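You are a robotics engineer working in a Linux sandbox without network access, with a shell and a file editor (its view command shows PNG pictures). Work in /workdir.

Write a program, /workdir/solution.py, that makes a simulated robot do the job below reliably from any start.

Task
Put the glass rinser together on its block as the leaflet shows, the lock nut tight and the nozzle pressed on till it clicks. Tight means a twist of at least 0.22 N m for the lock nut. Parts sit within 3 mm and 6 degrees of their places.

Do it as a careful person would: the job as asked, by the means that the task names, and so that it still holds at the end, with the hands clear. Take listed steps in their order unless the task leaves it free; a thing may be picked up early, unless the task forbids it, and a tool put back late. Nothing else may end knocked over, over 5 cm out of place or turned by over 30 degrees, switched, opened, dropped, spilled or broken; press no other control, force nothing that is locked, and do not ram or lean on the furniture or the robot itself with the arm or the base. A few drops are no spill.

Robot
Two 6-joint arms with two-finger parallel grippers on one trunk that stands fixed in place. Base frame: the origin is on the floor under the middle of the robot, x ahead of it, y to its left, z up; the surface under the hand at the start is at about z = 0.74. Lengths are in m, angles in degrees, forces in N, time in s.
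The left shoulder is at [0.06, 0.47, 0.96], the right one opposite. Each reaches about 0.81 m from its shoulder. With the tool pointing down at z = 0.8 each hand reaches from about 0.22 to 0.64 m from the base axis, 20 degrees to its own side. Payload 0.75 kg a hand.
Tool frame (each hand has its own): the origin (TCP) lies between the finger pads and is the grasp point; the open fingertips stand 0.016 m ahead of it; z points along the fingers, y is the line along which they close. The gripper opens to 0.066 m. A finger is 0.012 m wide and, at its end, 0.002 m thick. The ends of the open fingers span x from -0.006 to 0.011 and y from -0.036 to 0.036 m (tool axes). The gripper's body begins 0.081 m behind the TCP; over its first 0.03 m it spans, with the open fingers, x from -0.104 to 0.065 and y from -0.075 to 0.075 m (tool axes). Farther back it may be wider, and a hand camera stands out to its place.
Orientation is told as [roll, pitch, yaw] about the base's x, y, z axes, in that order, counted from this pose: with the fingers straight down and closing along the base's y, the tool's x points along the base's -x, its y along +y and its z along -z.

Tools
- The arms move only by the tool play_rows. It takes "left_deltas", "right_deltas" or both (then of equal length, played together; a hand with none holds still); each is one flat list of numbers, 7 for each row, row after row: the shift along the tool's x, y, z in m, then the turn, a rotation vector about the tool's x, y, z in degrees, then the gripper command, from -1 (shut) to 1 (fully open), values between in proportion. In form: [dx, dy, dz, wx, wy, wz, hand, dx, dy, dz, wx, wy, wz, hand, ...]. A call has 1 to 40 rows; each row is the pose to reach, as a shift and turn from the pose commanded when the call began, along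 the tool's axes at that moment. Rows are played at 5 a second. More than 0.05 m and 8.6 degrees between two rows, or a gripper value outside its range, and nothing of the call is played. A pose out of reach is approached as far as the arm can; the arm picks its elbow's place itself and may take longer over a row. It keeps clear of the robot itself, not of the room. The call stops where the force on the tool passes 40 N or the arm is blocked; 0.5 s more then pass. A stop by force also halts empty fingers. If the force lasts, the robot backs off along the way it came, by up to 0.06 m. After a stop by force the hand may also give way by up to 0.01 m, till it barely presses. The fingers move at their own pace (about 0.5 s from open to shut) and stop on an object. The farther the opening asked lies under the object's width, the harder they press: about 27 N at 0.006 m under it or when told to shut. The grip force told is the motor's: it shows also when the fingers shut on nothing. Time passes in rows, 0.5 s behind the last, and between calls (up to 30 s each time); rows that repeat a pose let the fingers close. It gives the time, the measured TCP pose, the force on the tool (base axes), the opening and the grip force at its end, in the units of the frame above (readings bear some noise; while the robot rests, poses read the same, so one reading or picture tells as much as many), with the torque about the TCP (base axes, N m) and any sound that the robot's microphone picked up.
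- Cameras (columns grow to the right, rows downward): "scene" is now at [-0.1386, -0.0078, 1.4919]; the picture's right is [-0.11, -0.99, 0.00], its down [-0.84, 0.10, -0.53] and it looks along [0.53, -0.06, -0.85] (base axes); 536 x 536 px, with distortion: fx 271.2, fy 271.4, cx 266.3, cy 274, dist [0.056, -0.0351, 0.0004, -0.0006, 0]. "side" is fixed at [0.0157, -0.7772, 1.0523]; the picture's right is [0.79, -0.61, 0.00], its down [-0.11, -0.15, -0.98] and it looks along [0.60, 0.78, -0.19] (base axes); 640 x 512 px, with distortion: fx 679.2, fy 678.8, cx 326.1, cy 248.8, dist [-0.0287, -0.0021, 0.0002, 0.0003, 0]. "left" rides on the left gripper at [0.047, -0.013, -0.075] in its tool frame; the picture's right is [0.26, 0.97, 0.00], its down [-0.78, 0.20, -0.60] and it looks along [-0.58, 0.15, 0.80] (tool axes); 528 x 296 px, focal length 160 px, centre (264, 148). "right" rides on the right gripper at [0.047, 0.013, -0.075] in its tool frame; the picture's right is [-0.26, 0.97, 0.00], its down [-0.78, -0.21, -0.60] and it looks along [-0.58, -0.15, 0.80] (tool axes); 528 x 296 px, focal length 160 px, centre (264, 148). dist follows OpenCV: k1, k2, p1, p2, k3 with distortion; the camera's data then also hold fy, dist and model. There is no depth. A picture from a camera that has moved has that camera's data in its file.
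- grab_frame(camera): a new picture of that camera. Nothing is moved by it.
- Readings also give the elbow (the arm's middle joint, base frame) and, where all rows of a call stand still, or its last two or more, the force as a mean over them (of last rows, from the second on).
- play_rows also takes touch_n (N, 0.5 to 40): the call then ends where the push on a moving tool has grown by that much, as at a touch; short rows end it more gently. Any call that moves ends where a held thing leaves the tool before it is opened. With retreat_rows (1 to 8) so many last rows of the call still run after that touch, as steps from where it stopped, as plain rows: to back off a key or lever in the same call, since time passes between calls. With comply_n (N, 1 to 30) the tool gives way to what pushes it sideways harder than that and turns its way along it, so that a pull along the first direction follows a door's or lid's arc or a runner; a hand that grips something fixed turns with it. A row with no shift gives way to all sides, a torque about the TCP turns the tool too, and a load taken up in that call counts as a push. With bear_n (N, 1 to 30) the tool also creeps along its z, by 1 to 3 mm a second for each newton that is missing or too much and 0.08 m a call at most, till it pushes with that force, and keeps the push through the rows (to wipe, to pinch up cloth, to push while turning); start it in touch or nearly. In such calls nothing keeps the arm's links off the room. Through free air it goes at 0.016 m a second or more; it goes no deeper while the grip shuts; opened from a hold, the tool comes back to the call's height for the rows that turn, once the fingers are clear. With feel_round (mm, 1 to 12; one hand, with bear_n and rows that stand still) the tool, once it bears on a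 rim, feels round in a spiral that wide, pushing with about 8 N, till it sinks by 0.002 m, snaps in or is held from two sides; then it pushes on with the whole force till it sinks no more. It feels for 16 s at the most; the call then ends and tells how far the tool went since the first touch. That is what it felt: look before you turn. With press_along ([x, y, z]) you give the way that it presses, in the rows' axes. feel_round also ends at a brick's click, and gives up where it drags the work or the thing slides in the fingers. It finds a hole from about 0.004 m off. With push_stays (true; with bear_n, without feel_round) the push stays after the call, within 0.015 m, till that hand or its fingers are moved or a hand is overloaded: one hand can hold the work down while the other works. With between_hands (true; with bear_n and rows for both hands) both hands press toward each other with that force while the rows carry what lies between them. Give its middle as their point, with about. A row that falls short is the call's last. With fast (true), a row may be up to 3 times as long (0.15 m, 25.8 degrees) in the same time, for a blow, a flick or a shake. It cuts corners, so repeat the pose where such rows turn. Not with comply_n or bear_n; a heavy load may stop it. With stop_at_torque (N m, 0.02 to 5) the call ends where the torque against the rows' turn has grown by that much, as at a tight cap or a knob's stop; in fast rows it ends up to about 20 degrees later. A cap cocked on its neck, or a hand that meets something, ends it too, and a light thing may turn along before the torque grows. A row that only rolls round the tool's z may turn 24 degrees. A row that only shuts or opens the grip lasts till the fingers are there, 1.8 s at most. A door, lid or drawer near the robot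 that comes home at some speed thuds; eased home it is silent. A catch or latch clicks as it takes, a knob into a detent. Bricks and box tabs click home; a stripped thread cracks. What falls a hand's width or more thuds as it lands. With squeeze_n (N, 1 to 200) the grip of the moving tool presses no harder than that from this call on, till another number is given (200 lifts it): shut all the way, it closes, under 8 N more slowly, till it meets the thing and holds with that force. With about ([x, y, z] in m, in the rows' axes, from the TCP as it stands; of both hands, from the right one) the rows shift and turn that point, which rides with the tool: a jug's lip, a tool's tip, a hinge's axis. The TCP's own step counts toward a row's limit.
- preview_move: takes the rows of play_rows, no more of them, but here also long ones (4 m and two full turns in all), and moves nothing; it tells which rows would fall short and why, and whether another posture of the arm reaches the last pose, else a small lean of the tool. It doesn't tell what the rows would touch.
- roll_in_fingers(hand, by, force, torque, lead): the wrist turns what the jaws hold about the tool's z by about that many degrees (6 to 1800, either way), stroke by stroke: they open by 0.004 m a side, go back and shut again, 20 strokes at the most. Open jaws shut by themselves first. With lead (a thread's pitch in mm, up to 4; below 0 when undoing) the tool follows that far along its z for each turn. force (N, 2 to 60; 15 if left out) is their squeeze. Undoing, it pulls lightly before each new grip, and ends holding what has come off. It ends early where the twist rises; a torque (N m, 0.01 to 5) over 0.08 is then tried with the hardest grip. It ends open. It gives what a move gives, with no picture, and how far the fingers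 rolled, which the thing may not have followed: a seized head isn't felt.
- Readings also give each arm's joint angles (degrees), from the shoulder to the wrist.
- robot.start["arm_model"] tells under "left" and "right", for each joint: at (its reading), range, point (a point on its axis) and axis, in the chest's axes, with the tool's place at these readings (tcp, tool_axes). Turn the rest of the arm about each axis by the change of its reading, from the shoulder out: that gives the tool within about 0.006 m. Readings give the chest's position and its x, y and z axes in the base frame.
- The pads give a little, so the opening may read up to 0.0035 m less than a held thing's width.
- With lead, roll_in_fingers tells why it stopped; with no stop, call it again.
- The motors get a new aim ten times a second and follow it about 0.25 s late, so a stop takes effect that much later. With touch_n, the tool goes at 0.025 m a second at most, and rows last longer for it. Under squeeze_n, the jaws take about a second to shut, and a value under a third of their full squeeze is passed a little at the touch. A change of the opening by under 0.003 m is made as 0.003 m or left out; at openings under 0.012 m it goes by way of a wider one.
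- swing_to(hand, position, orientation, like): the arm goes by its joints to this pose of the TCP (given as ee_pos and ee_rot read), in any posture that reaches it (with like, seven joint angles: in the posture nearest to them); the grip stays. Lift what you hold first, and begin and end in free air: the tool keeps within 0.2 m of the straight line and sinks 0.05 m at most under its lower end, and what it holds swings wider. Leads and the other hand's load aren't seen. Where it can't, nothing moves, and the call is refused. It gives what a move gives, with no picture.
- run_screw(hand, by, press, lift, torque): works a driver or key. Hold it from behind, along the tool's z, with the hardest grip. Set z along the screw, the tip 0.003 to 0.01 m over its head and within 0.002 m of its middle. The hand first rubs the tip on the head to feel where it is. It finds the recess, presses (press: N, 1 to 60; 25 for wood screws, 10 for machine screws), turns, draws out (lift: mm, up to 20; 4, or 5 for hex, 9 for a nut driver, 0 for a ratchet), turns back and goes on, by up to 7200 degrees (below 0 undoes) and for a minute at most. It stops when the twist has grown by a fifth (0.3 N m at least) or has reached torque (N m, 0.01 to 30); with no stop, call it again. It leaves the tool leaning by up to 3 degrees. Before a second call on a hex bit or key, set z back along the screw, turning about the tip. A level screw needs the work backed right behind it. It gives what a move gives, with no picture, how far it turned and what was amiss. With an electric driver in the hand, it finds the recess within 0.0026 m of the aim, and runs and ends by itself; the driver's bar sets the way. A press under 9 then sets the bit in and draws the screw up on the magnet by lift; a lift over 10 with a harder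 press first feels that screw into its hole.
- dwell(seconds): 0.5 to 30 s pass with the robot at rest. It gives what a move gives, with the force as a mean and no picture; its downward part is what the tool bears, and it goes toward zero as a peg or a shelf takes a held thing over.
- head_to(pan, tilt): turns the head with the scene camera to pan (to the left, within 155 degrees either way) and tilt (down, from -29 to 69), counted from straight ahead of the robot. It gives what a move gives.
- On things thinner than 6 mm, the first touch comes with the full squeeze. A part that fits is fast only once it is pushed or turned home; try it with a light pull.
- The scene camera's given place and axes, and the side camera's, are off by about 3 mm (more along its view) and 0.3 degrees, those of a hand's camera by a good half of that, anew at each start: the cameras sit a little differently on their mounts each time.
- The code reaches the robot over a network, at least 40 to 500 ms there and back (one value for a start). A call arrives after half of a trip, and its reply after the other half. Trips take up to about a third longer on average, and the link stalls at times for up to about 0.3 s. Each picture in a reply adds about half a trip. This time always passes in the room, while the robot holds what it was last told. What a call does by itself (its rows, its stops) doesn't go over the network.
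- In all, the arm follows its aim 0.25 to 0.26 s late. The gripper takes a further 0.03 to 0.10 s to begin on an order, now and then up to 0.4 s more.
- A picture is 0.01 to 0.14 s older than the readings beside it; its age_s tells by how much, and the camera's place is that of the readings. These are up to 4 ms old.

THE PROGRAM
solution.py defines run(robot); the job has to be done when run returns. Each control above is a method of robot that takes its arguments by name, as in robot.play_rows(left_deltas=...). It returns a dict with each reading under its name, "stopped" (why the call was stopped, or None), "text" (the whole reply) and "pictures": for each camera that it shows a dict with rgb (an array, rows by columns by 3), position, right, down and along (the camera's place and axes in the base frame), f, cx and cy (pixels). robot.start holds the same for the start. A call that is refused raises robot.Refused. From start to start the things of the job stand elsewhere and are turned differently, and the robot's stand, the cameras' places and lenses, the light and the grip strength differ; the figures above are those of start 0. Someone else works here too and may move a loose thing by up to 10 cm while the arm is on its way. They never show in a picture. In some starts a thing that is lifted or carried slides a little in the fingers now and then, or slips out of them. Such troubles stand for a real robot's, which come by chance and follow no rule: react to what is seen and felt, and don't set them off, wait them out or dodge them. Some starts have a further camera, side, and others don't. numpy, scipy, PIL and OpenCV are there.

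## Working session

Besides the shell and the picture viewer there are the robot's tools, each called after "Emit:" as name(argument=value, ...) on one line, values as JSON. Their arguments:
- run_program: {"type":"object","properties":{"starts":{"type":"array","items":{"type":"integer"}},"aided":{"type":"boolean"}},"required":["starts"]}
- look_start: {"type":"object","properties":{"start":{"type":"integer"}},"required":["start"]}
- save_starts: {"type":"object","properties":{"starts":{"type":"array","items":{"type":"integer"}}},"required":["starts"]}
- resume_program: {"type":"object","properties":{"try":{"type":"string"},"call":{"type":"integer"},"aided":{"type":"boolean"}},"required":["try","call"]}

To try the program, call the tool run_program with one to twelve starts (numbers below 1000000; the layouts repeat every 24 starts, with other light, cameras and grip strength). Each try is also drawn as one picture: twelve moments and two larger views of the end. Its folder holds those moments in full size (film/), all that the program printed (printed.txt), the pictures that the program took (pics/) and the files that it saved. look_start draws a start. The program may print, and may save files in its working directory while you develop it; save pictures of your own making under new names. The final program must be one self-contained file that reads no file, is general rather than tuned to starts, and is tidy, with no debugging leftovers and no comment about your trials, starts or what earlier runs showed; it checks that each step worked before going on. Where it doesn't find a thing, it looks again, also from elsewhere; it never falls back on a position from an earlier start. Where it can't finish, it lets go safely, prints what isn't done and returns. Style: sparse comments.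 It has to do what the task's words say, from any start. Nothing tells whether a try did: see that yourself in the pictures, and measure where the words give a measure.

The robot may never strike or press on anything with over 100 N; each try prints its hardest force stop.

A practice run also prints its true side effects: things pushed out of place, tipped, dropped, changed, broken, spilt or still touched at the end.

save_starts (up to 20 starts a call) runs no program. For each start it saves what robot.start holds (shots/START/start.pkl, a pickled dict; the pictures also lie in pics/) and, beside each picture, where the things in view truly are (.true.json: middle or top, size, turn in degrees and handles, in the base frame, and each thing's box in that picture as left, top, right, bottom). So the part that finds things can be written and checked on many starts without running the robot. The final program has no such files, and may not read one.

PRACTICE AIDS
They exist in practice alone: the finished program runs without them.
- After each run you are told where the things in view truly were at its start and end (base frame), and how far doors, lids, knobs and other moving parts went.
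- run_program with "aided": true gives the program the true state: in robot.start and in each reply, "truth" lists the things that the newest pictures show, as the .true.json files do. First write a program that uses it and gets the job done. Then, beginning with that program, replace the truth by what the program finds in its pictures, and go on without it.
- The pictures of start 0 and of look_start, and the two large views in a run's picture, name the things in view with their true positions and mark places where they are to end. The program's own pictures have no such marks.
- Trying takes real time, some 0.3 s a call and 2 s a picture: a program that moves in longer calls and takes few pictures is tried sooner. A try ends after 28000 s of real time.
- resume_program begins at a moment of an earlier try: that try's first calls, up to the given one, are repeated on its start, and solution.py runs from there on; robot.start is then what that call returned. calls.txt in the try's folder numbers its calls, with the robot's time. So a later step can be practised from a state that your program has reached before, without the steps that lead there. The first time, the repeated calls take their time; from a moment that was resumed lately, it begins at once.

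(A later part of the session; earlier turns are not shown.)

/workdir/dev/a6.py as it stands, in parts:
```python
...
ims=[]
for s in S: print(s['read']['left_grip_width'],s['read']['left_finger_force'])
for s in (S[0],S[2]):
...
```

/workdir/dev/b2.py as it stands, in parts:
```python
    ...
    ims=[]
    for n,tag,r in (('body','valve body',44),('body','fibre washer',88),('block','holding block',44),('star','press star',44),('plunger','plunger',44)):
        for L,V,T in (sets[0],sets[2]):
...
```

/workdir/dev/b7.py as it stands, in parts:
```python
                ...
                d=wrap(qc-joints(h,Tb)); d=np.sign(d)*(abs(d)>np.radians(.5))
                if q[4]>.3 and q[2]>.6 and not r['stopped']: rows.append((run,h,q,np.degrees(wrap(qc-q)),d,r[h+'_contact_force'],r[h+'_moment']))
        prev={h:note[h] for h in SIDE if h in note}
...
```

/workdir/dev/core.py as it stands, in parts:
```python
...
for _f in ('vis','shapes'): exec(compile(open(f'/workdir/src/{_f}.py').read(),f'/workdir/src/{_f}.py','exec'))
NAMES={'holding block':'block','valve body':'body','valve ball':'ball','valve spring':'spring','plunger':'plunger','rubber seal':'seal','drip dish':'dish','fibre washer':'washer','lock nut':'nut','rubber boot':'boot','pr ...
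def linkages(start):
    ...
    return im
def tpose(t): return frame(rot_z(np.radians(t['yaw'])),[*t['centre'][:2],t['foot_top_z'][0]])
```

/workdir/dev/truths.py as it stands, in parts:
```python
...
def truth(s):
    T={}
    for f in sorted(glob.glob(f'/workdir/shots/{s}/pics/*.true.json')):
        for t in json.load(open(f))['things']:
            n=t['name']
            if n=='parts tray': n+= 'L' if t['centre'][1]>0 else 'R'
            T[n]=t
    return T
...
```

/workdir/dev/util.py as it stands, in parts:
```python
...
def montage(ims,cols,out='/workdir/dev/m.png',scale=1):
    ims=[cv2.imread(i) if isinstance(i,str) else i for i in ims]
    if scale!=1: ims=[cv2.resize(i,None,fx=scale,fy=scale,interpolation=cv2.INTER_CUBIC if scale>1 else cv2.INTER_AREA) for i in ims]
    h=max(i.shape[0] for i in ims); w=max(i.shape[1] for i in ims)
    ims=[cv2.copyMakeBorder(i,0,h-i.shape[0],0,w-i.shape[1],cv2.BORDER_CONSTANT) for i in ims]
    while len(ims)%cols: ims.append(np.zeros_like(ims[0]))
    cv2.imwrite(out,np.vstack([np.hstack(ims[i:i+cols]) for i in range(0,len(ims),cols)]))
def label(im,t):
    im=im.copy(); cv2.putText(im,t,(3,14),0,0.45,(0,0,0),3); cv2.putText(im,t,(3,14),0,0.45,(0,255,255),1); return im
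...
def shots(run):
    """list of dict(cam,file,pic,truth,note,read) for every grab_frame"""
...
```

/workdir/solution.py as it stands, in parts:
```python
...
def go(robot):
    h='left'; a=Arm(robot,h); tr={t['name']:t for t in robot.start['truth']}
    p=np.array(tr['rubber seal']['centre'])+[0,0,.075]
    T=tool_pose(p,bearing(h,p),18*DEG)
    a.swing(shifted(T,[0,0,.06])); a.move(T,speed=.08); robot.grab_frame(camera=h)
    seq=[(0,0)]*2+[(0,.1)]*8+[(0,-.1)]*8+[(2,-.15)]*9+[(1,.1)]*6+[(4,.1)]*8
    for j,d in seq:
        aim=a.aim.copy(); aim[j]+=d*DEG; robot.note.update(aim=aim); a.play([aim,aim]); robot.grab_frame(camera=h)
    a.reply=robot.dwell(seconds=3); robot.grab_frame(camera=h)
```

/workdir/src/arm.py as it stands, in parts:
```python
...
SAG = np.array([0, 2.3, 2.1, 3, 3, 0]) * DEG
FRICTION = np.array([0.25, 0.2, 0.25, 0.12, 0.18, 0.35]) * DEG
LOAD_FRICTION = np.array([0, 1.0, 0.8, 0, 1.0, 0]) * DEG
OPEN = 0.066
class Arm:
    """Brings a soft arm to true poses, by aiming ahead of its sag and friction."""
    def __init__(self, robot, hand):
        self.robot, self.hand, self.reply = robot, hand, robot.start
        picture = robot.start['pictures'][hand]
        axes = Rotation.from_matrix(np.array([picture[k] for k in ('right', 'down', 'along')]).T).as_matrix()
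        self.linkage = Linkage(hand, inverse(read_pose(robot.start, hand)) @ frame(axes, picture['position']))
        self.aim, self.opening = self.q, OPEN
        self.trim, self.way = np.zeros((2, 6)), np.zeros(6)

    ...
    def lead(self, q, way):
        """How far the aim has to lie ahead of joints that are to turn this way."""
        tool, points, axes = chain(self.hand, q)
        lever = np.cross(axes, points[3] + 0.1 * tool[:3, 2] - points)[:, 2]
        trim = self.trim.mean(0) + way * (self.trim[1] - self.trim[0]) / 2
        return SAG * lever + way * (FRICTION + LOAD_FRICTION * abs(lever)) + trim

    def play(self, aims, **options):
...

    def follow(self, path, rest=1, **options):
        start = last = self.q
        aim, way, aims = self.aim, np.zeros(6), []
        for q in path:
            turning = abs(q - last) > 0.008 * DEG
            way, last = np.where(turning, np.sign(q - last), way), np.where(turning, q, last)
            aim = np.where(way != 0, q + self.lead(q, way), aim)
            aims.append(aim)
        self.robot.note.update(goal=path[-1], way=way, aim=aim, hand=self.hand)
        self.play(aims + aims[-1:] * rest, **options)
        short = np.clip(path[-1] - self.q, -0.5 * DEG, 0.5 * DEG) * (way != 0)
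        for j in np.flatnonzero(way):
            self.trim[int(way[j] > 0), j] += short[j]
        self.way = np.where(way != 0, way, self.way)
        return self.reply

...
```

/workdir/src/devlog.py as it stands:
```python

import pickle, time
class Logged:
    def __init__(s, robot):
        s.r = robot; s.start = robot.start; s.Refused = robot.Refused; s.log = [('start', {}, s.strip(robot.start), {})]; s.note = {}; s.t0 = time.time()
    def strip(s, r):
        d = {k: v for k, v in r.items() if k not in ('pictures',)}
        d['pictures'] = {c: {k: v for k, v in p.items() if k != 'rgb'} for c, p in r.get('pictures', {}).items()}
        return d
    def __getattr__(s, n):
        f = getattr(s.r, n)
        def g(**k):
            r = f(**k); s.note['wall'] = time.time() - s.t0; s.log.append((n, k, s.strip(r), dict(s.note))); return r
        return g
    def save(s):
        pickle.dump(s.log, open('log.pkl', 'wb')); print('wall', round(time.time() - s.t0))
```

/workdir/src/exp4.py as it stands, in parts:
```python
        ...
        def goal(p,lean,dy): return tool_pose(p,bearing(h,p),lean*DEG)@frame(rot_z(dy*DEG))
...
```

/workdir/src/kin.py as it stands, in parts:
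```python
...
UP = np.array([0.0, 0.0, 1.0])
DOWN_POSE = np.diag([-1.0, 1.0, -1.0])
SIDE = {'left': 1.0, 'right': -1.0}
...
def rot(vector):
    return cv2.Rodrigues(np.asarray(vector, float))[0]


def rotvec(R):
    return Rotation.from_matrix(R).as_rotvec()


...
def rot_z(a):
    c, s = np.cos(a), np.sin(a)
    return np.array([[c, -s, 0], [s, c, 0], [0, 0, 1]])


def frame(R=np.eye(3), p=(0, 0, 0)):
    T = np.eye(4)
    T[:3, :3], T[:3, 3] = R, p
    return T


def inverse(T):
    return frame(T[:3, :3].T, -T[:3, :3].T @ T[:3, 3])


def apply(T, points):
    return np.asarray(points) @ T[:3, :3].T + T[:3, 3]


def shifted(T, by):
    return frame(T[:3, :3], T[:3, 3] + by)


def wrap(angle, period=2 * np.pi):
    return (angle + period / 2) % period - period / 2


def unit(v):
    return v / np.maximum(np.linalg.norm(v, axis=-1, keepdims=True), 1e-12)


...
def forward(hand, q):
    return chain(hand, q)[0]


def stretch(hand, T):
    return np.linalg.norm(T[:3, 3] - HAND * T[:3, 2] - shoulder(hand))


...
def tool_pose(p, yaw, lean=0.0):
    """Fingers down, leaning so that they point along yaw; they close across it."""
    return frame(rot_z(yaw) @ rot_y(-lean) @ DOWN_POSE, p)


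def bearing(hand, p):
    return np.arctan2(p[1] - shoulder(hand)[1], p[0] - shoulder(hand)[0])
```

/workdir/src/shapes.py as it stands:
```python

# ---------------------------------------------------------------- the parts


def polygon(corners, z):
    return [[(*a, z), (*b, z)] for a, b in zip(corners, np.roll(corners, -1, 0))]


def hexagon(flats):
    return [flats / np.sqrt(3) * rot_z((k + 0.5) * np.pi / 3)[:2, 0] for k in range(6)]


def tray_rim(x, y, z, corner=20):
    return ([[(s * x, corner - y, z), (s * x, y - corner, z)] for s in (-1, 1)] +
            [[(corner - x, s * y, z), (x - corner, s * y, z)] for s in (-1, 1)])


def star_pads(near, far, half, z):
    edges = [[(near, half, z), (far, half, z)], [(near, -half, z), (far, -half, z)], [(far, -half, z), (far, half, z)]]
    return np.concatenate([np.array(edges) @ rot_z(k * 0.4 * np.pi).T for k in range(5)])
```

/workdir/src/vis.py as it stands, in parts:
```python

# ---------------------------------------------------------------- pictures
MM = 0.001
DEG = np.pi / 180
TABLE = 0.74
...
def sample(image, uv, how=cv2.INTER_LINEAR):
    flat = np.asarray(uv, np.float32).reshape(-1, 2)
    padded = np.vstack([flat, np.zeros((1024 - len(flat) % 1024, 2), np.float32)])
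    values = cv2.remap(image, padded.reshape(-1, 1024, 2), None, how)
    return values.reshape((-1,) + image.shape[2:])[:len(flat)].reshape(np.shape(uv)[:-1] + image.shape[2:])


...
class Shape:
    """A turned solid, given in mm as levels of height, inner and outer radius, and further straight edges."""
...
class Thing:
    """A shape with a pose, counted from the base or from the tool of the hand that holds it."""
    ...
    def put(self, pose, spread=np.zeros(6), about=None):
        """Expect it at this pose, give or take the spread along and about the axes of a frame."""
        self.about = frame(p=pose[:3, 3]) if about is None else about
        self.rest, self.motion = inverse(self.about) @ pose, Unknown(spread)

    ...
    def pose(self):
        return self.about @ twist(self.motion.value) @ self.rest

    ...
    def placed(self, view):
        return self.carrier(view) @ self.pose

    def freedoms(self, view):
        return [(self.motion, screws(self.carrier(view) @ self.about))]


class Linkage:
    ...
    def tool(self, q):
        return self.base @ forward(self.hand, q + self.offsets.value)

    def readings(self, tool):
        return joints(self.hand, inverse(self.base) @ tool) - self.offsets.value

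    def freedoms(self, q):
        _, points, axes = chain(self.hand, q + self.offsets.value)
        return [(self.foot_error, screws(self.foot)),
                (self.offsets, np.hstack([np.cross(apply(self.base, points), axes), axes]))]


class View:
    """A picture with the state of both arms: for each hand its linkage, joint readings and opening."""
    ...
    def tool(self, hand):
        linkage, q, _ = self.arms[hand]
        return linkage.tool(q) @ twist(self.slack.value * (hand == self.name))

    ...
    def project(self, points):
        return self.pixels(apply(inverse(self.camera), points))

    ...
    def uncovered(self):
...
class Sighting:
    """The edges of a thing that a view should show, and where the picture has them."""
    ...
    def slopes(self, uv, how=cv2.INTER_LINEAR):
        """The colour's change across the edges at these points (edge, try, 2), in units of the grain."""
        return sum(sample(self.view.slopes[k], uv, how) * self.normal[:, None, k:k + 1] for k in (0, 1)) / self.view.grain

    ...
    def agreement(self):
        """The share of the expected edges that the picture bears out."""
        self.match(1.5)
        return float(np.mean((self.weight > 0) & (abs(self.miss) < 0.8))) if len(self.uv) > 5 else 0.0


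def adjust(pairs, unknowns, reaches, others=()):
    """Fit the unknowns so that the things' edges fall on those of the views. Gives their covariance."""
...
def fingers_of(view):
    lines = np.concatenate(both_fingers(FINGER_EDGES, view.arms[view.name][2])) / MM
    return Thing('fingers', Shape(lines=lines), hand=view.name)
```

```bash
cd /workdir/src; cat >> shapes.py <<'EOF'

class Tray(Shape):
    def curves(self, eye):
        """Each side shows its foot from outside and its lip from inside."""
        outside = [(eye - lip[0]) @ unit(lip.mean(0) * [1, 1, 0]) > 0.1 * eye[2] for lip in self.lines[:4]]
        return [], [self.lines[i + 4 * int(out)] for i, out in enumerate(outside)]


def ring(inner, outer, height, **more):
    return Shape([(0, inner, outer), (height, inner, outer)], **more)


TRAY = Tray(lines=tray_rim(132.6, 122.6, 11.6) + tray_rim(132.7, 122.7, 0.4))
SHAPES = {
    'block': Shape([(2, 0, 59.7), (39, 0, 59.7)], polygon(hexagon(30), 39.7)),
    'body': Shape([(0, 0, 13.8), (26.4, 0, 13.8), (26.4, 0, 20), (29.5, 0, 20), (29.5, 7.8, 12.4), (47.5, 7.8, 12.4),
                   (50, 7.8, 11.35)], polygon(hexagon(28), 0) + [[(*c, 0), (*c, 26.4)] for c in hexagon(28)],
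                  faint=[(0, 1), (1, 1), (4, 0), (5, 0), (5, 1)]),
    'ball': Shape([(0, 0, 2), (3, 0, 5), (9, 0, 5), (12, 0, 2)], sphere=(6, 5.8), faint=[(k, 1) for k in range(4)]),
    'spring': ring(4.5, 6, 18),
    'plunger': Shape([(0, 0, 6.9), (36, 0, 6.9), (36, 0, 4.5), (52.7, 0, 4.5), (54, 0, 3.5)]),
    'seal': ring(13, 24.8, 4),
    'dish': Shape([(0, 13, 63.6), (4, 13, 63.6), (4, 60.8, 63.6), (20, 60.8, 63.6)], faint=[(1, 1), (2, 1)]),
    'washer': ring(12.85, 19.8, 3),
    'nut': ring(12.66, 18.65, 12),
    'boot': ring(7.2, 13.4, 16),
    'star': ring(4.8, 11.8, 8, lines=star_pads(16, 47.5, 3, 7), faint=[(0, 0), (0, 1)]),
    'nozzle': Shape([(0, 0, 8.4), (14.5, 0, 8.4)], sphere=(14.5, 8.4), faint=[(1, 1)])}
EOF
cat >> vis.py <<'EOF'


def sweep(thing, views, moves, others=()):
    """How strong the edges would be if the thing were moved by each of these small steps (in its own freedoms)."""
    total, count = np.zeros(len(moves)), 10
    for view in views:
        s = Sighting(view, thing, others, pitch=3.5)
        if len(s.uv) > 3:
            motion = moves @ thing.freedoms(view)[0][1]
            world = apply(thing.placed(view), s.points)[:, None]
            uv = view.project(world + motion[:, :3] + np.cross(motion[:, 3:], world))
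            strength = np.linalg.norm(s.slopes(uv), axis=2) * sample(view.clear, uv, cv2.INTER_NEAREST)
            total, count = total + (strength / (strength + 12)).sum(0), count + len(uv)
    return total / count


def grid(*spans):
    """All combinations of steps; each span is (half width, step), or 0 for none."""
    axes = [np.arange(-round(s[0] / s[1]), round(s[0] / s[1]) + 1) * s[1] if s else [0.0] for s in spans]
    return np.stack(np.meshgrid(*axes, indexing='ij'), -1).reshape(-1, len(spans))
EOF
python - <<'EOF'
s=open('arm.py').read()
s=s.replace("FRICTION = np.array([0.25, 0.2, 0.25, 0.12, 0.18, 0.35]) * DEG","FRICTION = np.array([0.25, 0.2, 0.25, 0.05, 0.1, 0.2]) * DEG").replace("[0, 1.0, 0.8, 0, 1.0, 0]","[0, 1.0, 0.8, 0, 0, 0]")
a=s.index('    def follow'); 
s=s[:a]+'''    def follow(self, poses, rest=1, **options):
        last, aims = self.goal, []
        for q in [self.linkage.readings(T) for T in poses]:
            turning = abs(q - last) > 0.02 * DEG
            self.way, last = np.where(turning, np.sign(q - last), self.way), np.where(turning, q, last)
            aims.append(q + self.lead(q, self.way))
        self.goal = q
        self.robot.note.update(goal=q, way=self.way, aim=aims[-1], hand=self.hand)
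        aims += aims[-1:] * rest
        for first in range(0, len(aims), 40):
            self.play(aims[first:first + 40], **options)
        return self.reply

    def move(self, goal, speed=0.2, free=True, **options):
        start = self.linkage.tool(self.goal)
        turn, shift = rotvec(goal[:3, :3] @ start[:3, :3].T), goal[:3, 3] - start[:3, 3]
        count = int(np.ceil(1.5 * max(np.linalg.norm(shift) / (0.2 * speed), np.linalg.norm(turn) / (6.5 * DEG), 1)))
        t = np.arange(1, count + 1) / count
        self.follow([frame(rot(turn * s) @ start[:3, :3], start[:3, 3] + shift * s) for s in 3 * t ** 2 - 2 * t ** 3], **options)
        if free:
            self.trim += np.clip(self.goal - self.q, -1.5 * DEG, 1.5 * DEG) * [0.6, 0.7, 0.6, 0.25, 0.3, 0.3]
        return self.reply

    def swing(self, goal):
        self.goal, self.way = self.linkage.readings(goal), np.zeros(6)
        self.aim = self.goal + self.lead(self.goal, self.way)
        T = forward(self.hand, self.aim)
        angles = Rotation.from_matrix(T[:3, :3] @ DOWN_POSE).as_euler('xyz', degrees=True)
        self.reply = self.robot.swing_to(hand=self.hand, position=T[:3, 3].tolist(), orientation=angles.tolist())

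    def grip(self, opening, **options):
        self.opening = opening
        return self.play([self.aim] * 2, **options)
'''
s=s.replace("self.aim, self.opening = self.q, OPEN\n        self.trim, self.way = np.zeros((2, 6)), np.zeros(6)","self.aim, self.goal, self.opening = self.q, self.q, OPEN\n        self.trim, self.way = np.zeros(6), np.zeros(6)")
s=s.replace("        trim = self.trim.mean(0) + way * (self.trim[1] - self.trim[0]) / 2\n","").replace("abs(lever)) + trim","abs(lever)) + self.trim")
open('arm.py','w').write(s)
EOF
cat > exp6.py <<'EOF'

NAMES={'holding block':'block','valve body':'body','valve ball':'ball','valve spring':'spring','plunger':'plunger','rubber seal':'seal','drip dish':'dish','fibre washer':'washer','lock nut':'nut','rubber boot':'boot','press star':'star','spray nozzle':'nozzle'}
TIP=np.array([0.001,0,0.0166]); STATION=np.array([0.335,0.01,TABLE]); SAFE=0.90
# width, height of the fingertips over the part's foot, squeeze
GRIP=dict(body=(25,33,25),ball=(12,2,8),spring=(12,8,6),plunger=(9,40,15),seal=(50,-3,5),washer=(40,-3,8),nut=(38,3,20),boot=(27,5,6),dish=(3,6,27),star=(7,-3,20),nozzle=(17,5,27))
def fmt(T): return '%s tilt %s'%((T[:3,3]*1e3).round(1),np.degrees(T[:2,2]).round(1))
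def run(robot):
    robot = Logged(robot)
    try: Job(robot).go()
    finally: robot.save()
class Job:
    def __init__(s,robot):
        s.robot=robot; s.arms={h:Arm(robot,h) for h in SIDE}; s.T={}; s.truth={}; s.learn(robot.start)
    def learn(s,r):
        for t in r.get('truth',[]):
            n='tray'+'LR'[t['centre'][1]<0] if t['name']=='parts tray' else NAMES.get(t['name'])
            if n: s.truth[n]=t
            if n and n not in s.T:
                s.T[n]=Thing(n,SHAPES.get(n,TRAY)); s.T[n].put(s.tpose(n),[.5*MM,.5*MM,0,0,0,.5*DEG])
    def tpose(s,n):
        t=s.truth[n]; return frame(rot_z(np.radians(t['yaw']+90*(n[:4]=='tray'))),[*t['centre'][:2],t['foot_top_z'][0]])
    def tr(s,n): t=s.truth[n]; return 'truth %s %s tilt %s yaw %s'%(t['centre'],t['foot_top_z'],t['tilt'],t['yaw'])
    def view(s,c,p): return View(c,p,{h:(a.linkage,a.q,a.width) for h,a in s.arms.items()})
    def look(s,c):
        r=s.robot.grab_frame(camera=c); s.learn(r); return s.view(c,r['pictures'][c])
    @property
    def all(s): return list(s.T.values())
    def at(s,h,tip,dyaw=0,lean=0):
        while True:
            T=tool_pose(tip,bearing(h,tip)+dyaw*DEG,lean*DEG)@frame(p=-TIP)
            if stretch(h,T)<0.585 or lean>70: return T
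            lean+=1
    def above(s,a,T,z=SAFE):
        T=shifted(T,[0,0,max(0,z-T[2,3])]); b=bearing(a.hand,T[:3,3])
        while stretch(a.hand,T)>0.592: T=shifted(T,-rot_z(b)[:,0]*.002)
        return T
    def goto(s,a,T):
        if np.linalg.norm((T-a.pose)[:2,3])>.06:
            if a.pose[2,3]<SAFE-.01: a.move(s.above(a,a.pose))
            a.move(s.above(a,T))
        a.move(T,speed=.12)
    def calibrate(s):
        V=[s.view(h,s.robot.start['pictures'][h]) for h in SIDE]; yb=s.T['block'].pose[1,3]
        for h,a in s.arms.items(): a.swing(s.at(h,[.35,.35*SIDE[h],.93])); V.append(s.look(h))
        for h,a in s.arms.items():
            for p,dy,le in (([.45,yb+.2*SIDE[h],.87],30*SIDE[h],10),([.4,yb+.08*SIDE[h],.86],0,0),([.33,.02*SIDE[h],.86],50*SIDE[h],0)):
                a.move(s.at(h,p,dy,le)); V.append(s.look(h))
            a.move(s.at(h,[.35,.3*SIDE[h],.9]))
            vs=[v for v in V if v.name==h]; l=a.linkage
            adjust([(v,fingers_of(v)) for v in vs],[l.mount_error],(14,10,7,5,3,2,1.2))
            for v in vs: v.clear=v.uncovered()
            adjust([(v,s.T[n]) for v in vs for n in ('trayL','trayR','block')],[l.offsets,l.foot_error],(24,24,16,16,12,8,6,4),s.all)
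        big=[s.T[n] for n in ('trayL','trayR','block','seal','washer','nut','dish','body','boot')]
        adjust([(v,t) for v in V for t in big],[u for a in s.arms.values() for u in (a.linkage.offsets,a.linkage.foot_error)]+[t.motion for t in big],(6,4,3,2,1.5,1.2),s.all)
        for h,a in s.arms.items(): print(h,np.degrees(a.linkage.offsets.value).round(2),(a.linkage.foot_error.value*1e3).round(1))
    def locate(s,t,V,span=4*MM,z=.7*MM,tilt=0):
        sp=[3*MM,3*MM,z,tilt,tilt,3*DEG*(t.name in('block','body','star'))]; t.put(t.pose,sp)
        g=grid((span,.5*MM),(span,.5*MM),0,0,0,0); t.motion.value=g[sweep(t,V,g,s.all).argmax()]; t.put(t.pose,sp)
        adjust([(v,t) for v in V],[t.motion],(2,1.5,1.2),s.all)
        print('  located',t.name,fmt(t.pose),[round(Sighting(v,t,s.all).agreement(),2) for v in V],s.tr(t.name))
    def inhand(s,a,t):
        v=s.look(a.hand); sp=[2*MM,.4*MM,1.*MM,(4 if t.name=='dish' else 1)*DEG,3*DEG,2*DEG*(t.name in('body','star','dish'))]; ab=frame(p=TIP-[0,0,.003]); t.put(t.pose,sp,ab); P0=t.pose
        g=grid((3*MM,.5*MM),0,(2*MM,1*MM),(8*DEG,.5*DEG) if t.name=='dish' else 0,0,0); t.motion.value=g[sweep(t,[v],g).argmax()]
        adjust([(v,t)],[t.motion],(3,2,1.5,1.2))
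        print('  in hand',t.name,(t.motion.value*np.r_[[1e3]*3,[57.3]*3]).round(1),round(Sighting(v,t).agreement(),2),fmt(t.placed(v)),s.tr(t.name)); return v
    def drag(s):
        a=s.arms['left']; b=s.T['block']; p=b.pose[:3,3]
        a.opening=.010; T=s.at('left',p+[0,0,.03]); s.goto(a,shifted(T,[0,0,.03])); a.move(T,speed=.05); s.look('left')
        for q in ([STATION[0]+.01,p[1],TABLE],STATION):
            a.move(s.at('left',np.array(q)+[0,0,.03]),speed=.08,free=False); s.look('left'); print('drag',fmt(a.pose@frame(p=TIP)),a.reply['left_contact_force'],s.tr('block'))
        a.move(shifted(a.pose,[0,0,.05])); a.grip(OPEN); V=[s.look('left')]; a.move(a.pose@frame(p=[-.035,0,0])); V.append(s.look('left')); b.put(s.tpose('block')); s.locate(b,V)
    def grasp(s,a,t):
        w,z,f=GRIP[t.name]; p=t.pose[:3,3]+UP*z*MM; b=bearing(a.hand,p); dy=0
        if t.name=='dish': p=p+rot_z(b)[:,1]*-.0622; dy=(b-bearing(a.hand,p))/DEG
        if t.name=='star':
            y=b+wrap(np.arctan2(t.pose[1,0],t.pose[0,0])-b-np.pi,.4*np.pi); p=p-rot_z(y)[:,0]*.03; dy=(y-bearing(a.hand,p))/DEG
        T=s.at(a.hand,p,dy); return shifted(T,UP*max(0,6.5*MM*np.hypot(*T[:2,2])-1*MM)*(0<z<7))
    def pick(s,a,t):
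        w,z,f=GRIP[t.name]; a.opening=OPEN; T=s.grasp(a,t); s.goto(a,T@frame(p=[-.025,0,-.045])); V=[s.look(a.hand)]; t.put(s.tpose(t.name))
        T=s.grasp(a,t); s.goto(a,T@frame(p=[0,0,-.03])); V.append(s.look(a.hand)); s.locate(t,V,2*MM)
        T=s.grasp(a,t); a.grip(min(OPEN,(w+14)*MM)); a.move(T@frame(p=[0,0,-.008]),speed=.05); a.move(T,speed=.03)
        e=inverse(T)@a.pose; a.grip(0,squeeze_n=f); P=inverse(a.pose)@t.pose
        print('  grip lean',round(np.degrees(np.arccos(-T[2,2]))),'err',fmt(e),'w',a.width,a.reply[a.hand+'_finger_force'],'in tool',(P[:3,3]*1e3).round(1))
        if t.name!='dish': P[1,3]=0
        t.hand=a.hand; t.put(P); a.move(s.above(a,T,T[2,3]+.03),speed=.05); s.inhand(a,t); print('  w',a.width,a.reply[a.hand+'_finger_force'],a.reply['stopped'])
    def carry_pose(s,a,t,p,yaw=None):
        H=t.pose; ax=H[:3,2]; y=unit(np.array([0,1.,0])-ax*ax[1]); F=frame(np.array([np.cross(y,ax),y,ax]).T,H[:3,3]); b=bearing(a.hand,p)
        if yaw is not None:
            D=inverse(F)@H; b+=wrap(yaw-np.arctan2(D[1,0],D[0,0])-b,np.pi/3)
        return frame(rot_z(b),p)@inverse(F)
    def place(s,a,t,base,top,depth):
        base=s.T[base]; tgt=lambda:apply(base.pose,UP*top*MM); yaw=lambda:np.arctan2(base.pose[1,0],base.pose[0,0]) if t.name=='body' else None
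        out=rot_z(bearing(a.hand,tgt()))[:,0]; V=[]; side=np.cross(UP,out)*(-.03 if t.name=='dish' else 0)
        for d in ((.03,.012) if t.name!='dish' else (.03,.01)):
            s.goto(a,s.above(a,s.carry_pose(a,t,tgt()+UP*.015+side+out*(d+t.shape.radius*.7),yaw()),0)); V.append(s.inhand(a,t))
        s.locate(base,V,tilt=2*DEG*(base.name!='block'))
        for dz in (8,3):
            a.move(s.carry_pose(a,t,tgt()+UP*dz*MM,yaw()),speed=.05); print('  over',dz,((apply(a.pose,t.pose[:3,3])-tgt())*1e3).round(1))
        s.look(a.hand); s.look('side')
        for dz in [d for d in (-4,) if d>-depth]+[-depth]:
            a.move(s.carry_pose(a,t,tgt()+UP*dz*MM,yaw()),speed=.025,free=False); print('  down',dz,((apply(a.pose,t.pose[:3,3])-tgt())*1e3).round(1),a.reply[a.hand+'_contact_force'],a.reply['stopped'],[l for l in a.reply['text'].split('\n') if 'sound' in l or 'hear' in l])
        s.inhand(a,t)
    def release(s,a,t,seat):
        P=a.pose@t.pose; a.grip(min(OPEN,a.width+.012)); t.hand=None; P[2,3]=seat; t.put(P)
        a.move(shifted(a.pose,UP*.04),speed=.06); a.opening=OPEN; top=s.T['body'].pose[:3,3]+UP*.11
        a.move(s.at(a.hand,top)@frame(p=[-.045,0,0])); s.look(a.hand); s.look('side'); print('  released',s.tr(t.name),'| body',s.tr('body'))
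        t.put(s.tpose(t.name))
    def go(s):
        s.calibrate(); s.drag(); L,R=s.arms.values(); last=L
        for a,n,base,top,depth in ((L,'body','block',40,18),(L,'ball','body',50,0),(L,'spring','body',50,5),(L,'plunger','body',50,14),(L,'seal','body',50,18),(R,'dish','body',50,14),(L,'washer','body',50,8),(L,'nut','body',50,8)):
            print(n,len(s.robot.log)); s.robot.note['tag']=n
            if a is not last: s.goto(last,s.at(last.hand,[.35,.3*SIDE[last.hand],.9])); last=a
            t=s.T[n]; s.pick(a,t); s.place(a,t,base,top,depth); s.release(a,t,.76)
EOF
cat kin.py vis.py shapes.py arm.py devlog.py exp6.py > ../solution.py
```

```text
(no output)
```

Emit:
run_program(starts=[4,1], aided=true)

```text
start 4: the program ran to its end; ended at 363 s after 267 calls; force stops 0; side effects: none; picture: runs/010_start4/film.png
truly, at the start (base frame, m): holding block middle [0.529, 0.097, 0.76], turned 100.0 degrees; valve body middle [0.439, 0.231, 0.769], turned -18.0 degrees; valve ball middle [0.417, 0.315, 0.75], turned 58.0 degrees; valve spring middle [0.498, 0.405, 0.753], turned -155.0 degrees; plunger middle [0.611, 0.34, 0.771], turned -175.0 degrees; rubber seal middle [0.538, 0.307, 0.755], turned -90.0 degrees; drip dish middle [0.593, -0.165, 0.754], turned -90.0 degrees; fibre washer middle [0.538, 0.229, 0.754], turned -90.0 degrees; rubber boot middle [0.472, 0.468, 0.748], turned -173.0 degrees; press star middle [0.472, -0.073, 0.76], turned -90.0 degrees; lock nut middle [0.608, 0.277, 0.75], turned 61.0 degrees; spray nozzle middle [0.463, -0.185, 0.756], turned -90.0 degrees; parts tray middle [0.538, -0.125, 0.751], turned -90.0 degrees; parts tray middle [0.538, 0.305, 0.748], turned -90.0 degrees
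truly, at the end (base frame, m): holding block middle [0.354, 0.035, 0.76], turned 104.0 degrees; valve body middle [0.354, 0.035, 0.791], turned -13.0 degrees; valve ball middle [0.416, 0.342, 0.75], turned -1.0 degrees; plunger middle [0.354, 0.035, 0.815], turned 136.0 degrees; rubber seal middle [0.39, 0.014, 0.782], turned -129.0 degrees; drip dish middle [0.356, 0.033, 0.819], turned -58.0 degrees; fibre washer middle [0.537, 0.23, 0.754], turned -91.0 degrees; rubber boot middle [0.472, 0.468, 0.748], turned -173.0 degrees; press star middle [0.472, -0.074, 0.76], turned -90.0 degrees; lock nut middle [0.371, -0.002, 0.804], turned 18.0 degrees; spray nozzle middle [0.463, -0.185, 0.756], turned -90.0 degrees; parts tray middle [0.538, -0.125, 0.751], turned -90.0 degrees; parts tray middle [0.539, 0.306, 0.748], turned -91.0 degrees
.753, 0.756] tilt 0 yaw -90.0
  grip lean 0 err [-0.2 -0.8  0.1] tilt [ 0.2 -0. ] w 0.0422 8.0 in tool [ 0.9  0.7 13.2]
  in hand washer [ 2.4 -0.1  0.3 -0.1 -0.8 -0. ] 0.12 [535.3 229.5 784.9] tilt [-0.8  0.3] truth [0.537, 0.23, 0.754] [0.753, 0.756] tilt 0 yaw -91.0
  w 0.0218 0.1 stopped in row 6 (left hand): the held thing left the tool; the commanded pose is now the measured one
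  in hand washer [ 0.7 -0.1 -0.1  0.1 -0.2 -0. ] 0.1 [368.2  -9.4 828.7] tilt [0.5 0.2] truth [0.537, 0.23, 0.754] [0.753, 0.756] tilt 0 yaw -91.0
  in hand washer [ 2.9  0.4  0.3  0.1 -1.3  0. ] 0.12 [358.5   6.1 828.3] tilt [0.1 1. ] truth [0.537, 0.23, 0.754] [0.753, 0.756] tilt 0 yaw -91.0
  located body [352.6  34.2 766.6] tilt [-2.4 -4.5] [0.28, 0.28] truth [0.354, 0.035, 0.791] [0.766, 0.816] tilt 0 yaw -15.0
  over 8 [-0.3 -2.9  9.6]
  over 3 [-0.3 -1.4  5.5]
  down -4 [ 1.4 -3.9  3.7] [1.7, -3.4, 9.2] None []
  down -8 [ 2.  -4.8  3.3] [0.8, -2.1, 11.6] None []
  in hand washer [-1.1 -0.4  0.2 -0.2 -0.5 -0. ] 0.22 [352.8  24.4 819.6] tilt [-1.2  1.6] truth [0.537, 0.23, 0.754] [0.753, 0.756] tilt 0 yaw -91.0
  released truth [0.537, 0.23, 0.754] [0.753, 0.756] tilt 0 yaw -91.0 | body truth [0.354, 0.034, 0.791] [0.766, 0.816] tilt 0 yaw -15.0
nut 239
  located nut [609.3 277.5 744.4] tilt [-0.  0.] [0.84, 0.92] truth [0.609, 0.278, 0.75] [0.744, 0.756] tilt 0 yaw 61.0
  grip lean 0 err [1.7 1.  2.7] tilt [0.8 0.1] w 0.0365 19.0 in tool [ 0.  -0.1 17.2]
  in hand nut [ 0.7  0.2 -0.1 -1.  -1.6 -0. ] 0.95 [610.8 277.7 778.7] tilt [-2.6 -0.3] truth [0.61, 0.278, 0.784] [0.778, 0.791] tilt 1 yaw 60.0
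  w 0.0365 19.4 None
  in hand nut [ 0.1 -0.1 -0.1  0.5 -0.1  0. ] 0.92 [373.   -7.7 832.9] tilt [0.4 1.1] truth [0.374, -0.007, 0.838] [0.831, 0.845] tilt 2 yaw 23.0
  in hand nut [-0.  -0.   0.1 -0.7  0.  -0. ] 0.85 [364.6   6.9 828. ] tilt [-0.2 -0.1] truth [0.366, 0.007, 0.834] [0.827, 0.841] tilt 2 yaw 23.0
  located body [353.8  33.2 766.4] tilt [-1.9 -2.4] [0.21, 0.29] truth [0.354, 0.034, 0.791] [0.766, 0.816] tilt 0 yaw -15.0
  over 8 [ 0.8 -8.  13.3]
  over 3 [ 0.2 -7.5 11.2]
  down -4 [-0.5 -6.2  3.2] [1.5, -6.2, 7.3] None []
  down -8 [ 0.1 -7.5  1.7] [3.6, -7.9, 9.5] None []
  in hand nut [-1.4 -0.2  0.6  0.1  4.   0. ] 0.4 [352.6  22.5 817.5] tilt [ 1.6 -1.7] truth [0.356, 0.02, 0.823] [0.806, 0.841] tilt 32 yaw 17.0
  released truth [0.371, -0.002, 0.804] [0.79, 0.818] tilt 22 yaw 18.0 | body truth [0.354, 0.035, 0.791] [0.766, 0.816] tilt 0 yaw -13.0
wall 507

start 1: the program ran to its end; ended at 399 s after 270 calls; force stops 0; side effects: none; picture: runs/010_start1/film.png
truly, at the start (base frame, m): holding block middle [0.511, 0.049, 0.76], turned -92.0 degrees; valve body middle [0.477, 0.183, 0.769], turned -56.0 degrees; valve ball middle [0.582, 0.268, 0.75], turned -23.0 degrees; valve spring middle [0.558, 0.424, 0.749], turned 87.0 degrees; plunger middle [0.423, 0.304, 0.771], turned 132.0 degrees; rubber seal middle [0.538, 0.257, 0.755], turned -90.0 degrees; drip dish middle [0.594, -0.199, 0.754], turned -88.0 degrees; fibre washer middle [0.538, 0.179, 0.754], turned -90.0 degrees; rubber boot middle [0.396, 0.396, 0.748], turned 135.0 degrees; press star middle [0.47, -0.113, 0.76], turned -88.0 degrees; lock nut middle [0.579, 0.339, 0.75], turned -144.0 degrees; spray nozzle middle [0.465, -0.225, 0.756],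 turned -88.0 degrees; parts tray middle [0.538, -0.162, 0.751], turned -88.0 degrees; parts tray middle [0.538, 0.255, 0.748], turned -90.0 degrees
truly, at the end (base frame, m): holding block middle [0.358, 0.043, 0.76], turned -89.0 degrees; valve body middle [0.357, 0.044, 0.791], turned -89.0 degrees; plunger middle [0.356, 0.043, 0.827], turned 91.0 degrees; rubber seal middle [0.376, 0.011, 0.791], turned -144.0 degrees; drip dish middle [0.36, 0.04, 0.819], turned -61.0 degrees; fibre washer middle [0.539, 0.178, 0.754], turned -90.0 degrees; rubber boot middle [0.396, 0.396, 0.748], turned 135.0 degrees; press star middle [0.47, -0.113, 0.76], turned -88.0 degrees; lock nut middle [0.377, 0.007, 0.803], turned 172.0 degrees; spray nozzle middle [0.465, -0.225, 0.756], turned -88.0 degrees; parts tray middle [0.538, -0.162, 0.751], turned -88.0 degrees; parts tray middle [0.539, 0.254, 0.748], turned -90.0 degrees; glass rinser leaflet middle [0.82, 0.051, 0.873], turned -93.0 degrees
56] tilt 0 yaw -90.0
  grip lean 0 err [-0.2 -0.6 -0.1] tilt [-0.1  0.1] w 0.0432 8.6 in tool [ 0.5  0.1 13. ]
  in hand washer [-0.3  0.1 -0.2  0.2  0.4 -0. ] 0.21 [538.8 178.4 780.8] tilt [0.4 0. ] truth [0.539, 0.178, 0.754] [0.753, 0.756] tilt 0 yaw -90.0
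  w 0.0226 0.1 stopped in row 5 (left hand): the held thing left the tool; the commanded pose is now the measured one
  in hand washer [ 1.3  0.1  0.   0.  -0.2  0. ] 0.11 [376.5  -8.5 827.6] tilt [0.5 0.2] truth [0.539, 0.178, 0.754] [0.753, 0.756] tilt 0 yaw -90.0
  in hand washer [-0.1 -0.1  0.  -0.   0.3 -0. ] 0.22 [368.5   3.8 831.3] tilt [0.6 0.2] truth [0.539, 0.178, 0.754] [0.753, 0.756] tilt 0 yaw -90.0
  located body [359.3  26.9 767.5] tilt [0.5 1. ] [0.15, 0.13] truth [0.359, 0.031, 0.791] [0.766, 0.816] tilt 0 yaw -91.0
  over 8 [ 0.2 -4.6 13. ]
  over 3 [ 0.3 -4.7  9.3]
  down -4 [ 1.5 -5.   4.8] [1.2, -2.6, 11.0] None []
  down -8 [ 2.  -5.7  4.3] [0.5, -1.8, 14.5] None []
  in hand washer [ 2.4 -0.2  0.3 -0.  -3.5 -0. ] 0.33 [360.1  24.  821.4] tilt [-2.6  4.2] truth [0.539, 0.178, 0.754] [0.753, 0.756] tilt 0 yaw -90.0
  released truth [0.539, 0.178, 0.754] [0.753, 0.756] tilt 0 yaw -90.0 | body truth [0.36, 0.031, 0.791] [0.766, 0.816] tilt 0 yaw -90.0
nut 242
  located nut [580.3 338.2 744.4] tilt [-0.  0.] [0.93, 0.91] truth [0.58, 0.338, 0.75] [0.744, 0.756] tilt 0 yaw -144.0
  grip lean 0 err [0.5 0.3 0.1] tilt [0.1 0.4] w 0.0371 18.6 in tool [-1.1 -1.2 17.4]
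  in hand nut [ 0.1  0.   0.5 -0.7 -1.6 -0. ] 0.93 [582.8 339.  774. ] tilt [-2.1 -0.2] truth [0.582, 0.339, 0.78] [0.774, 0.786] tilt 0 yaw -143.0
  w 0.0371 18.1 None
  in hand nut [-0.   0.  -0.  -0.2  0.6 -0. ] 0.95 [382.9 -10.1 832.7] tilt [ 1.1 -0. ] truth [0.383, -0.01, 0.838] [0.831, 0.845] tilt 2 yaw 175.0
  in hand nut [ 0.1 -0.  -0.1 -0.2  0.3  0. ] 0.94 [372.1   6.5 830.5] tilt [ 0.8 -0.2] truth [0.372, 0.007, 0.836] [0.829, 0.843] tilt 2 yaw 175.0
  located body [361.   27.7 766.7] tilt [-1.   3.1] [0.39, 0.25] truth [0.36, 0.031, 0.791] [0.766, 0.816] tilt 0 yaw -90.0
  over 8 [ 3.9 -5.9 18.6]
  over 3 [-2.  -2.4  2.1]
  down -4 [-0.9 -4.4  1. ] [3.1, -5.4, 7.9] None []
  down -8 [ 0.4 -5.6 -0.7] [3.1, -5.2, 8.0] None []
  in hand nut [-4.   0.2  0.  -0.1  5.8 -0. ] 0.93 [362.6  22.  815.7] tilt [ 2.7 -3.5] truth [0.363, 0.022, 0.822] [0.813, 0.83] tilt 6 yaw 163.0
  released truth [0.377, 0.007, 0.803] [0.787, 0.819] tilt 24 yaw 172.0 | body truth [0.357, 0.044, 0.791] [0.766, 0.816] tilt 0 yaw -89.0
wall 564
```

```bash
cd /workdir; sed -n '1,/^washer/p' runs/010_start1/printed.txt | cut -c1-175 | sed 's/  */ /g; s/ None \[\]//; s/ yaw.*//' ; sed -n '/^ball/,/^spring/p' runs/010_start4/printed.txt | head -5| cut -c1-175
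```

```text
left [-1.3 -0.04 0.24 3.43 1.5 -0.6 ] [ 6.7 -1. -1.6 5. -5.4 -0. ]
right [-0.4 0.12 0.13 1.4 0.45 -4.45] [ 2.7 -2.3 1. 7.5 0.2 -0. ]
drag [363.8 54.9 775.7] tilt [ 1.5 -0.7] [9.7, -4.8, -0.3] truth [0.371, 0.057, 0.76] [0.74, 0.78] tilt 0
drag [356.4 23. 775. ] tilt [0.9 0.4] [-1.0, 12.6, 8.1] truth [0.361, 0.032, 0.76] [0.74, 0.78] tilt 0
 located block [359.3 31.3 739.4] tilt [-0. 0.] [0.88, 0.84] truth [0.36, 0.031, 0.76] [0.74, 0.78] tilt 0
body 32
 located body [453.9 229.1 744.9] tilt [-0. 0.] [0.9, 0.89] truth [0.454, 0.229, 0.769] [0.744, 0.794] tilt 0
 grip lean 0 err [ 0.9 -0.2 0.2] tilt [-0.1 0.1] w 0.0241 23.2 in tool [-1.5 0.4 47.9]
 in hand body [-0.1 -0.3 0.5 -0. 0.9 -0.3] 0.79 [454.8 228.5 771.7] tilt [ 1. -0.6] truth [0.455, 0.228, 0.796] [0.771, 0.822] tilt 1
 w 0.0241 23.3 None
 in hand body [-1.1 0.1 0.3 -0.6 -1.1 -0.1] 0.67 [385.8 -7. 794.8] tilt [-1.1 0.8] truth [0.385, -0.006, 0.818] [0.793, 0.844] tilt 1
 in hand body [-0. 0.1 0.1 -0. 0.2 0.2] 0.69 [373.8 10.8 791.7] tilt [ 0.1 -0.6] truth [0.374, 0.011, 0.816] [0.791, 0.842] tilt 1
 located block [359.4 30.9 740.1] tilt [-0. 0.] [0.76, 0.8] truth [0.36, 0.031, 0.76] [0.74, 0.78] tilt 0
 over 8 [-0.3 1.1 7.5]
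 over 3 [ 0.4 -0.8 5.1]
 down -4 [-0.3 0.6 -0.7] [-3.9, 4.3, 5.4]
 down -18 [ 2.9 -5.7 -4.7] [-1.2, -0.5, 10.9]
 in hand body [ 0. 0.4 -0.4 -0.6 -1. -0.7] 0.6 [363.2 25. 775.8] tilt [-1.4 2. ] truth [0.361, 0.028, 0.801] [0.772, 0.83] tilt 9
 released truth [0.36, 0.031, 0.791] [0.766, 0.816] tilt 0
ball 64
 located ball [582.4 267.9 744. ] tilt [0. 0.] [1.0, 1.0] truth [0.582, 0.268, 0.75] [0.744, 0.756] tilt 0
 grip lean 0 err [ 1.2 -0.9 0.3] tilt [ 0. -0.] w 0.0107 11.2 in tool [-0.4 1.1 16.9]
 in hand ball [-0.4 0.1 -0.1 0. 0. -0. ] 1.0 [586.7 267.5 776.9] tilt [-0.3 0.3] truth [0.586, 0.268, 0.784] [0.777, 0.791] tilt 10
 w 0.0107 11.1 None
 in hand ball [-0.1 -0. 0.3 -0. 0.1 0. ] 1.0 [379.5 1.9 831.6] tilt [-0.1 0. ] truth [0.379, 0.003, 0.839] [0.832, 0.845] tilt 9
 in hand ball [ 0. 0. -0.1 0. -0. -0. ] 1.0 [367.9 19. 829.4] tilt [-0.1 -0.3] truth [0.368, 0.02, 0.836] [0.829, 0.843] tilt 9
 located body [359. 31.4 767.1] tilt [ 0.5 -0. ] [0.83, 0.89] truth [0.36, 0.031, 0.791] [0.766, 0.816] tilt 0
 over 8 [0.1 0. 7.4]
 over 3 [-0.8 -1. 4.6]
 down 0 [-1.1 -0.6 -0.3] [0.1, 0.2, 1.5]
 in hand ball [ 0.4 -0.1 -0.5 -0. -0.2 0. ] 1.0 [358.1 31. 817.3] tilt [-0.2 0.4] truth [0.358, 0.031, 0.823] [0.816, 0.83] tilt 10
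 released truth [0.359, 0.032, 0.776] [0.766, 0.786] tilt 57
spring 93
 located spring [559. 423.6 740.8] tilt [-0. -0.] [0.86, 0.78] truth [0.558, 0.424, 0.749] [0.74, 0.758] tilt 0
 grip lean 0 err [-0.5 -1. -1.3] tilt [-0.3 -0.1] w 0.0113 10.0 in tool [ 1. 1.1 23.5]
 in hand spring [-0.8 -0. 0.3 -0.5 -0.5 0. ] 0.7 [561. 422.5 771.6] tilt [-0.4 -0.5] truth [0.56, 0.423, 0.78] [0.771, 0.789] tilt 0
 w 0.0113 9.6 None
 in hand spring [-0.1 0.2 0.7 0.2 -0.7 -0. ] 0.88 [378.5 3.2 829.8] tilt [-0.1 0.7] truth [0.379, 0.003, 0.838] [0.829, 0.847] tilt 1
 in hand spring [-0.1 0.1 0.3 0.2 -0. -0. ] 0.89 [369.3 17.3 831.3] tilt [0.1 0.1] truth [0.369, 0.018, 0.84] [0.831, 0.849] tilt 1
 located body [358.8 31.2 767.6] tilt [0.9 0.7] [0.84, 0.86] truth [0.36, 0.031, 0.791] [0.766, 0.816] tilt 0
 over 8 [ 0.3 -0.5 8.4]
 over 3 [0.3 0.6 3.5]
 down -4 [ 0.4 -0. -2.5] [0.9, -0.6, 1.5]
 down -5 [ 0.1 -0.1 -3.6] [1.1, -0.3, 1.1]
 in hand spring [ 0.4 -0.2 -0.4 0.2 1.4 0. ] 0.6 [359.1 32.1 814.4] tilt [ 0.7 -0.8] truth [0.36, 0.032, 0.823] [0.814, 0.832] tilt 1
 released truth [0.359, 0.031, 0.791] [0.781, 0.8] tilt 6
plunger 122
 located plunger [423.6 304. 743.6] tilt [-0. 0.] [0.79, 0.8] truth [0.423, 0.304, 0.771] [0.744, 0.798] tilt 0
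 grip lean 0 err [ 0.3 -1. 0.1] tilt [-0.1 -0.2] w 0.0075 24.0 in tool [ 0.4 0.4 56.2]
 in hand plunger [ 0.6 0.2 0.3 -0.2 -0.6 -0. ] 0.81 [425. 305.9 773.4] tilt [-0.8 0. ] truth [0.424, 0.306, 0.801] [0.774, 0.828] tilt 1
 w 0.0075 24.1 None
 in hand plunger [-0.3 -0.1 0.4 0.2 0.2 0. ] 0.87 [380.4 2.1 832.2] tilt [0.2 0.1] truth [0.38, 0.003, 0.859] [0.832, 0.886] tilt 0
 in hand plunger [-0.1 0.1 0.3 0.2 0.1 -0. ] 0.75 [370. 18. 830.1] tilt [0.4 0. ] truth [0.37, 0.018, 0.858] [0.831, 0.885] tilt 1
 located body [359.1 31.5 767.4] tilt [0.3 0.2] [0.82, 0.86] truth [0.36, 0.031, 0.791] [0.766, 0.816] tilt 0
 over 8 [-0.1 -0.6 8.3]
 over 3 [-1.2 0.1 2.1]
 down -4 [-0.4 -0.7 -1.6] [1.0, -0.2, 1.9]
 down -14 [ -0.7 -0.6 -12.1] [0.1, 0.6, 2.0]
 in hand plunger [-0.1 0.3 0.1 -0.3 -1.7 -0. ] 0.79 [359.9 30.3 805.3] tilt [-1.6 1.3] truth [0.359, 0.032, 0.833] [0.806, 0.86] tilt 1
 released truth [0.359, 0.032, 0.827] [0.799, 0.854] tilt 3
seal 151
 located seal [537.9 257.1 753.9] tilt [0. 0.] [0.94, 0.9] truth [0.538, 0.257, 0.755] [0.753, 0.757] tilt 0
 grip lean 0 err [ 0.7 -0.5 0.2] tilt [0. 0.] w 0.0481 3.9 in tool [-1.1 0.2 12.1]
 in hand seal [-1. 0.3 0.4 0.3 0.8 -0. ] 0.76 [541.5 256.7 783.6] tilt [0.6 0.1] truth [0.541, 0.257, 0.785] [0.783, 0.788] tilt 0
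 w 0.0481 4.2 None
 in hand seal [-0.1 0. 0.2 -0.1 -0.1 -0. ] 0.8 [386.5 -7.7 831.8] tilt [-0.1 -0.1] truth [0.387, -0.008, 0.833] [0.831, 0.835] tilt 1
 in hand seal [ 0. -0. 0.1 -0. -0.4 -0. ] 0.71 [375.4 7. 831.7] tilt [-0.2 0.2] truth [0.376, 0.007, 0.833] [0.831, 0.836] tilt 1
 located body [359. 31.5 767.3] tilt [0.4 0.1] [0.91, 0.94] truth [0.359, 0.032, 0.791] [0.766, 0.816] tilt 0
 over 8 [-1. -0.7 8.6]
 over 3 [-1.8 -0.5 2.1]
 down -4 [-1.2 -1.3 2.3] [-3.1, 4.2, 16.7]
 down -18 [-1. -1.7 2.1] [-7.0, 8.9, 30.5]
 in hand seal [ 0.5 -0. 0.6 -0.1 3.1 0. ] 0.36 [358.1 30.3 818.7] tilt [ 1.6 -2.1] truth [0.374, 0.012, 0.801] [0.78, 0.823] tilt 59
 released truth [0.374, 0.013, 0.801] [0.78, 0.823] tilt 58
dish 180
 located dish [ 594. -199.3 744.2] tilt [ 0. -0.] [0.8, 0.77] truth [0.594, -0.199, 0.754] [0.744, 0.764] tilt 0
 grip lean 5 err [-3.2 -0.4 -4.5] tilt [-0.6 0. ] w 0.0035 31.4 in tool [ 4.8 62.7 26.7]
 in hand dish [-0.8 -1.5 1.6 3.5 -0.3 2.3] 0.71 [ 593.3 -201.1 759.9] tilt [-0.4 3.1] truth [0.593, -0.201, 0.771] [0.756, 0.785] tilt 4
 w 0.0032 31.2 None
 in hand dish [-0.1 0.1 0.1 -4.4 0.3 0.2] 0.7 [385.1 35.6 843.2] tilt [ 3.5 -2.5] truth [0.386, 0.036, 0.852] [0.837, 0.867] tilt 3
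 in hand dish [-0. 0.1 0.1 -4.8 1.7 0.1] 0.71 [386.7 32.2 840.2] tilt [ 5.5 -1.3] truth [0.388, 0.033, 0.849] [0.832, 0.867] tilt 5
 located body [355. 27.5 767.3] tilt [0.4 0.1] [0.0, 0.0] truth [0.36, 0.031, 0.791] [0.766, 0.816] tilt 1
 over 8 [0.9 0.8 9.7]
 over 3 [ 3.1 -1. 5.9]
 down -4 [ 5.3 -1.8 -2.4] [2.4, -1.6, 8.4]
 down -14 [ 7.5 -2.3 -11.4] [3.8, -1.0, 8.2]
 in hand dish [ 0.2 -0.3 -0.3 -4.3 2.5 -0.6] 0.2 [361.3 24.1 810.7] tilt [ 4.4 -0.1] truth [0.363, 0.026, 0.829] [0.797, 0.861] tilt 15
 released truth [0.363, 0.023, 0.821] [0.78, 0.862] tilt 29
washer 211
ball 62
  located ball [417.2 315.3 744.2] tilt [0. 0.] [1.0, 1.0] truth [0.417, 0.315, 0.75] [0.744, 0.756] tilt 0 yaw 58.0
  grip lean 0 err [-0.3 -0.2 -6.1] tilt [-0.  -0.1] w 0.0098 12.9 in tool [ 2.9  7.6 24.5]
  in hand ball [0. 0. 0. 0. 0. 0.] 0.0 [414.4 316.1 758.9] tilt [ 0.7 -0.9] truth [0.416, 0.312, 0.75] [0.742, 0.758] tilt 19 yaw 50.0
  w 0.0 0.2 stopped in row 4 (left hand): the held thing left the tool; the commanded pose is now the measured one
```

```bash
cd /workdir/dev; python -c "
from util import *
S=[s for s in shots('010_start1') if s['cam']!='side']
ims=[]
for tag in ('body','spring','plunger','seal','dish'):
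    X=[s for s in S if s['note'].get('tag')==tag]
    for s in (X[3],X[5],X[7]): ims.append(label(cv2.imread(s['file']),tag))
montage(ims,3)
"
```

```text
(no output)
```

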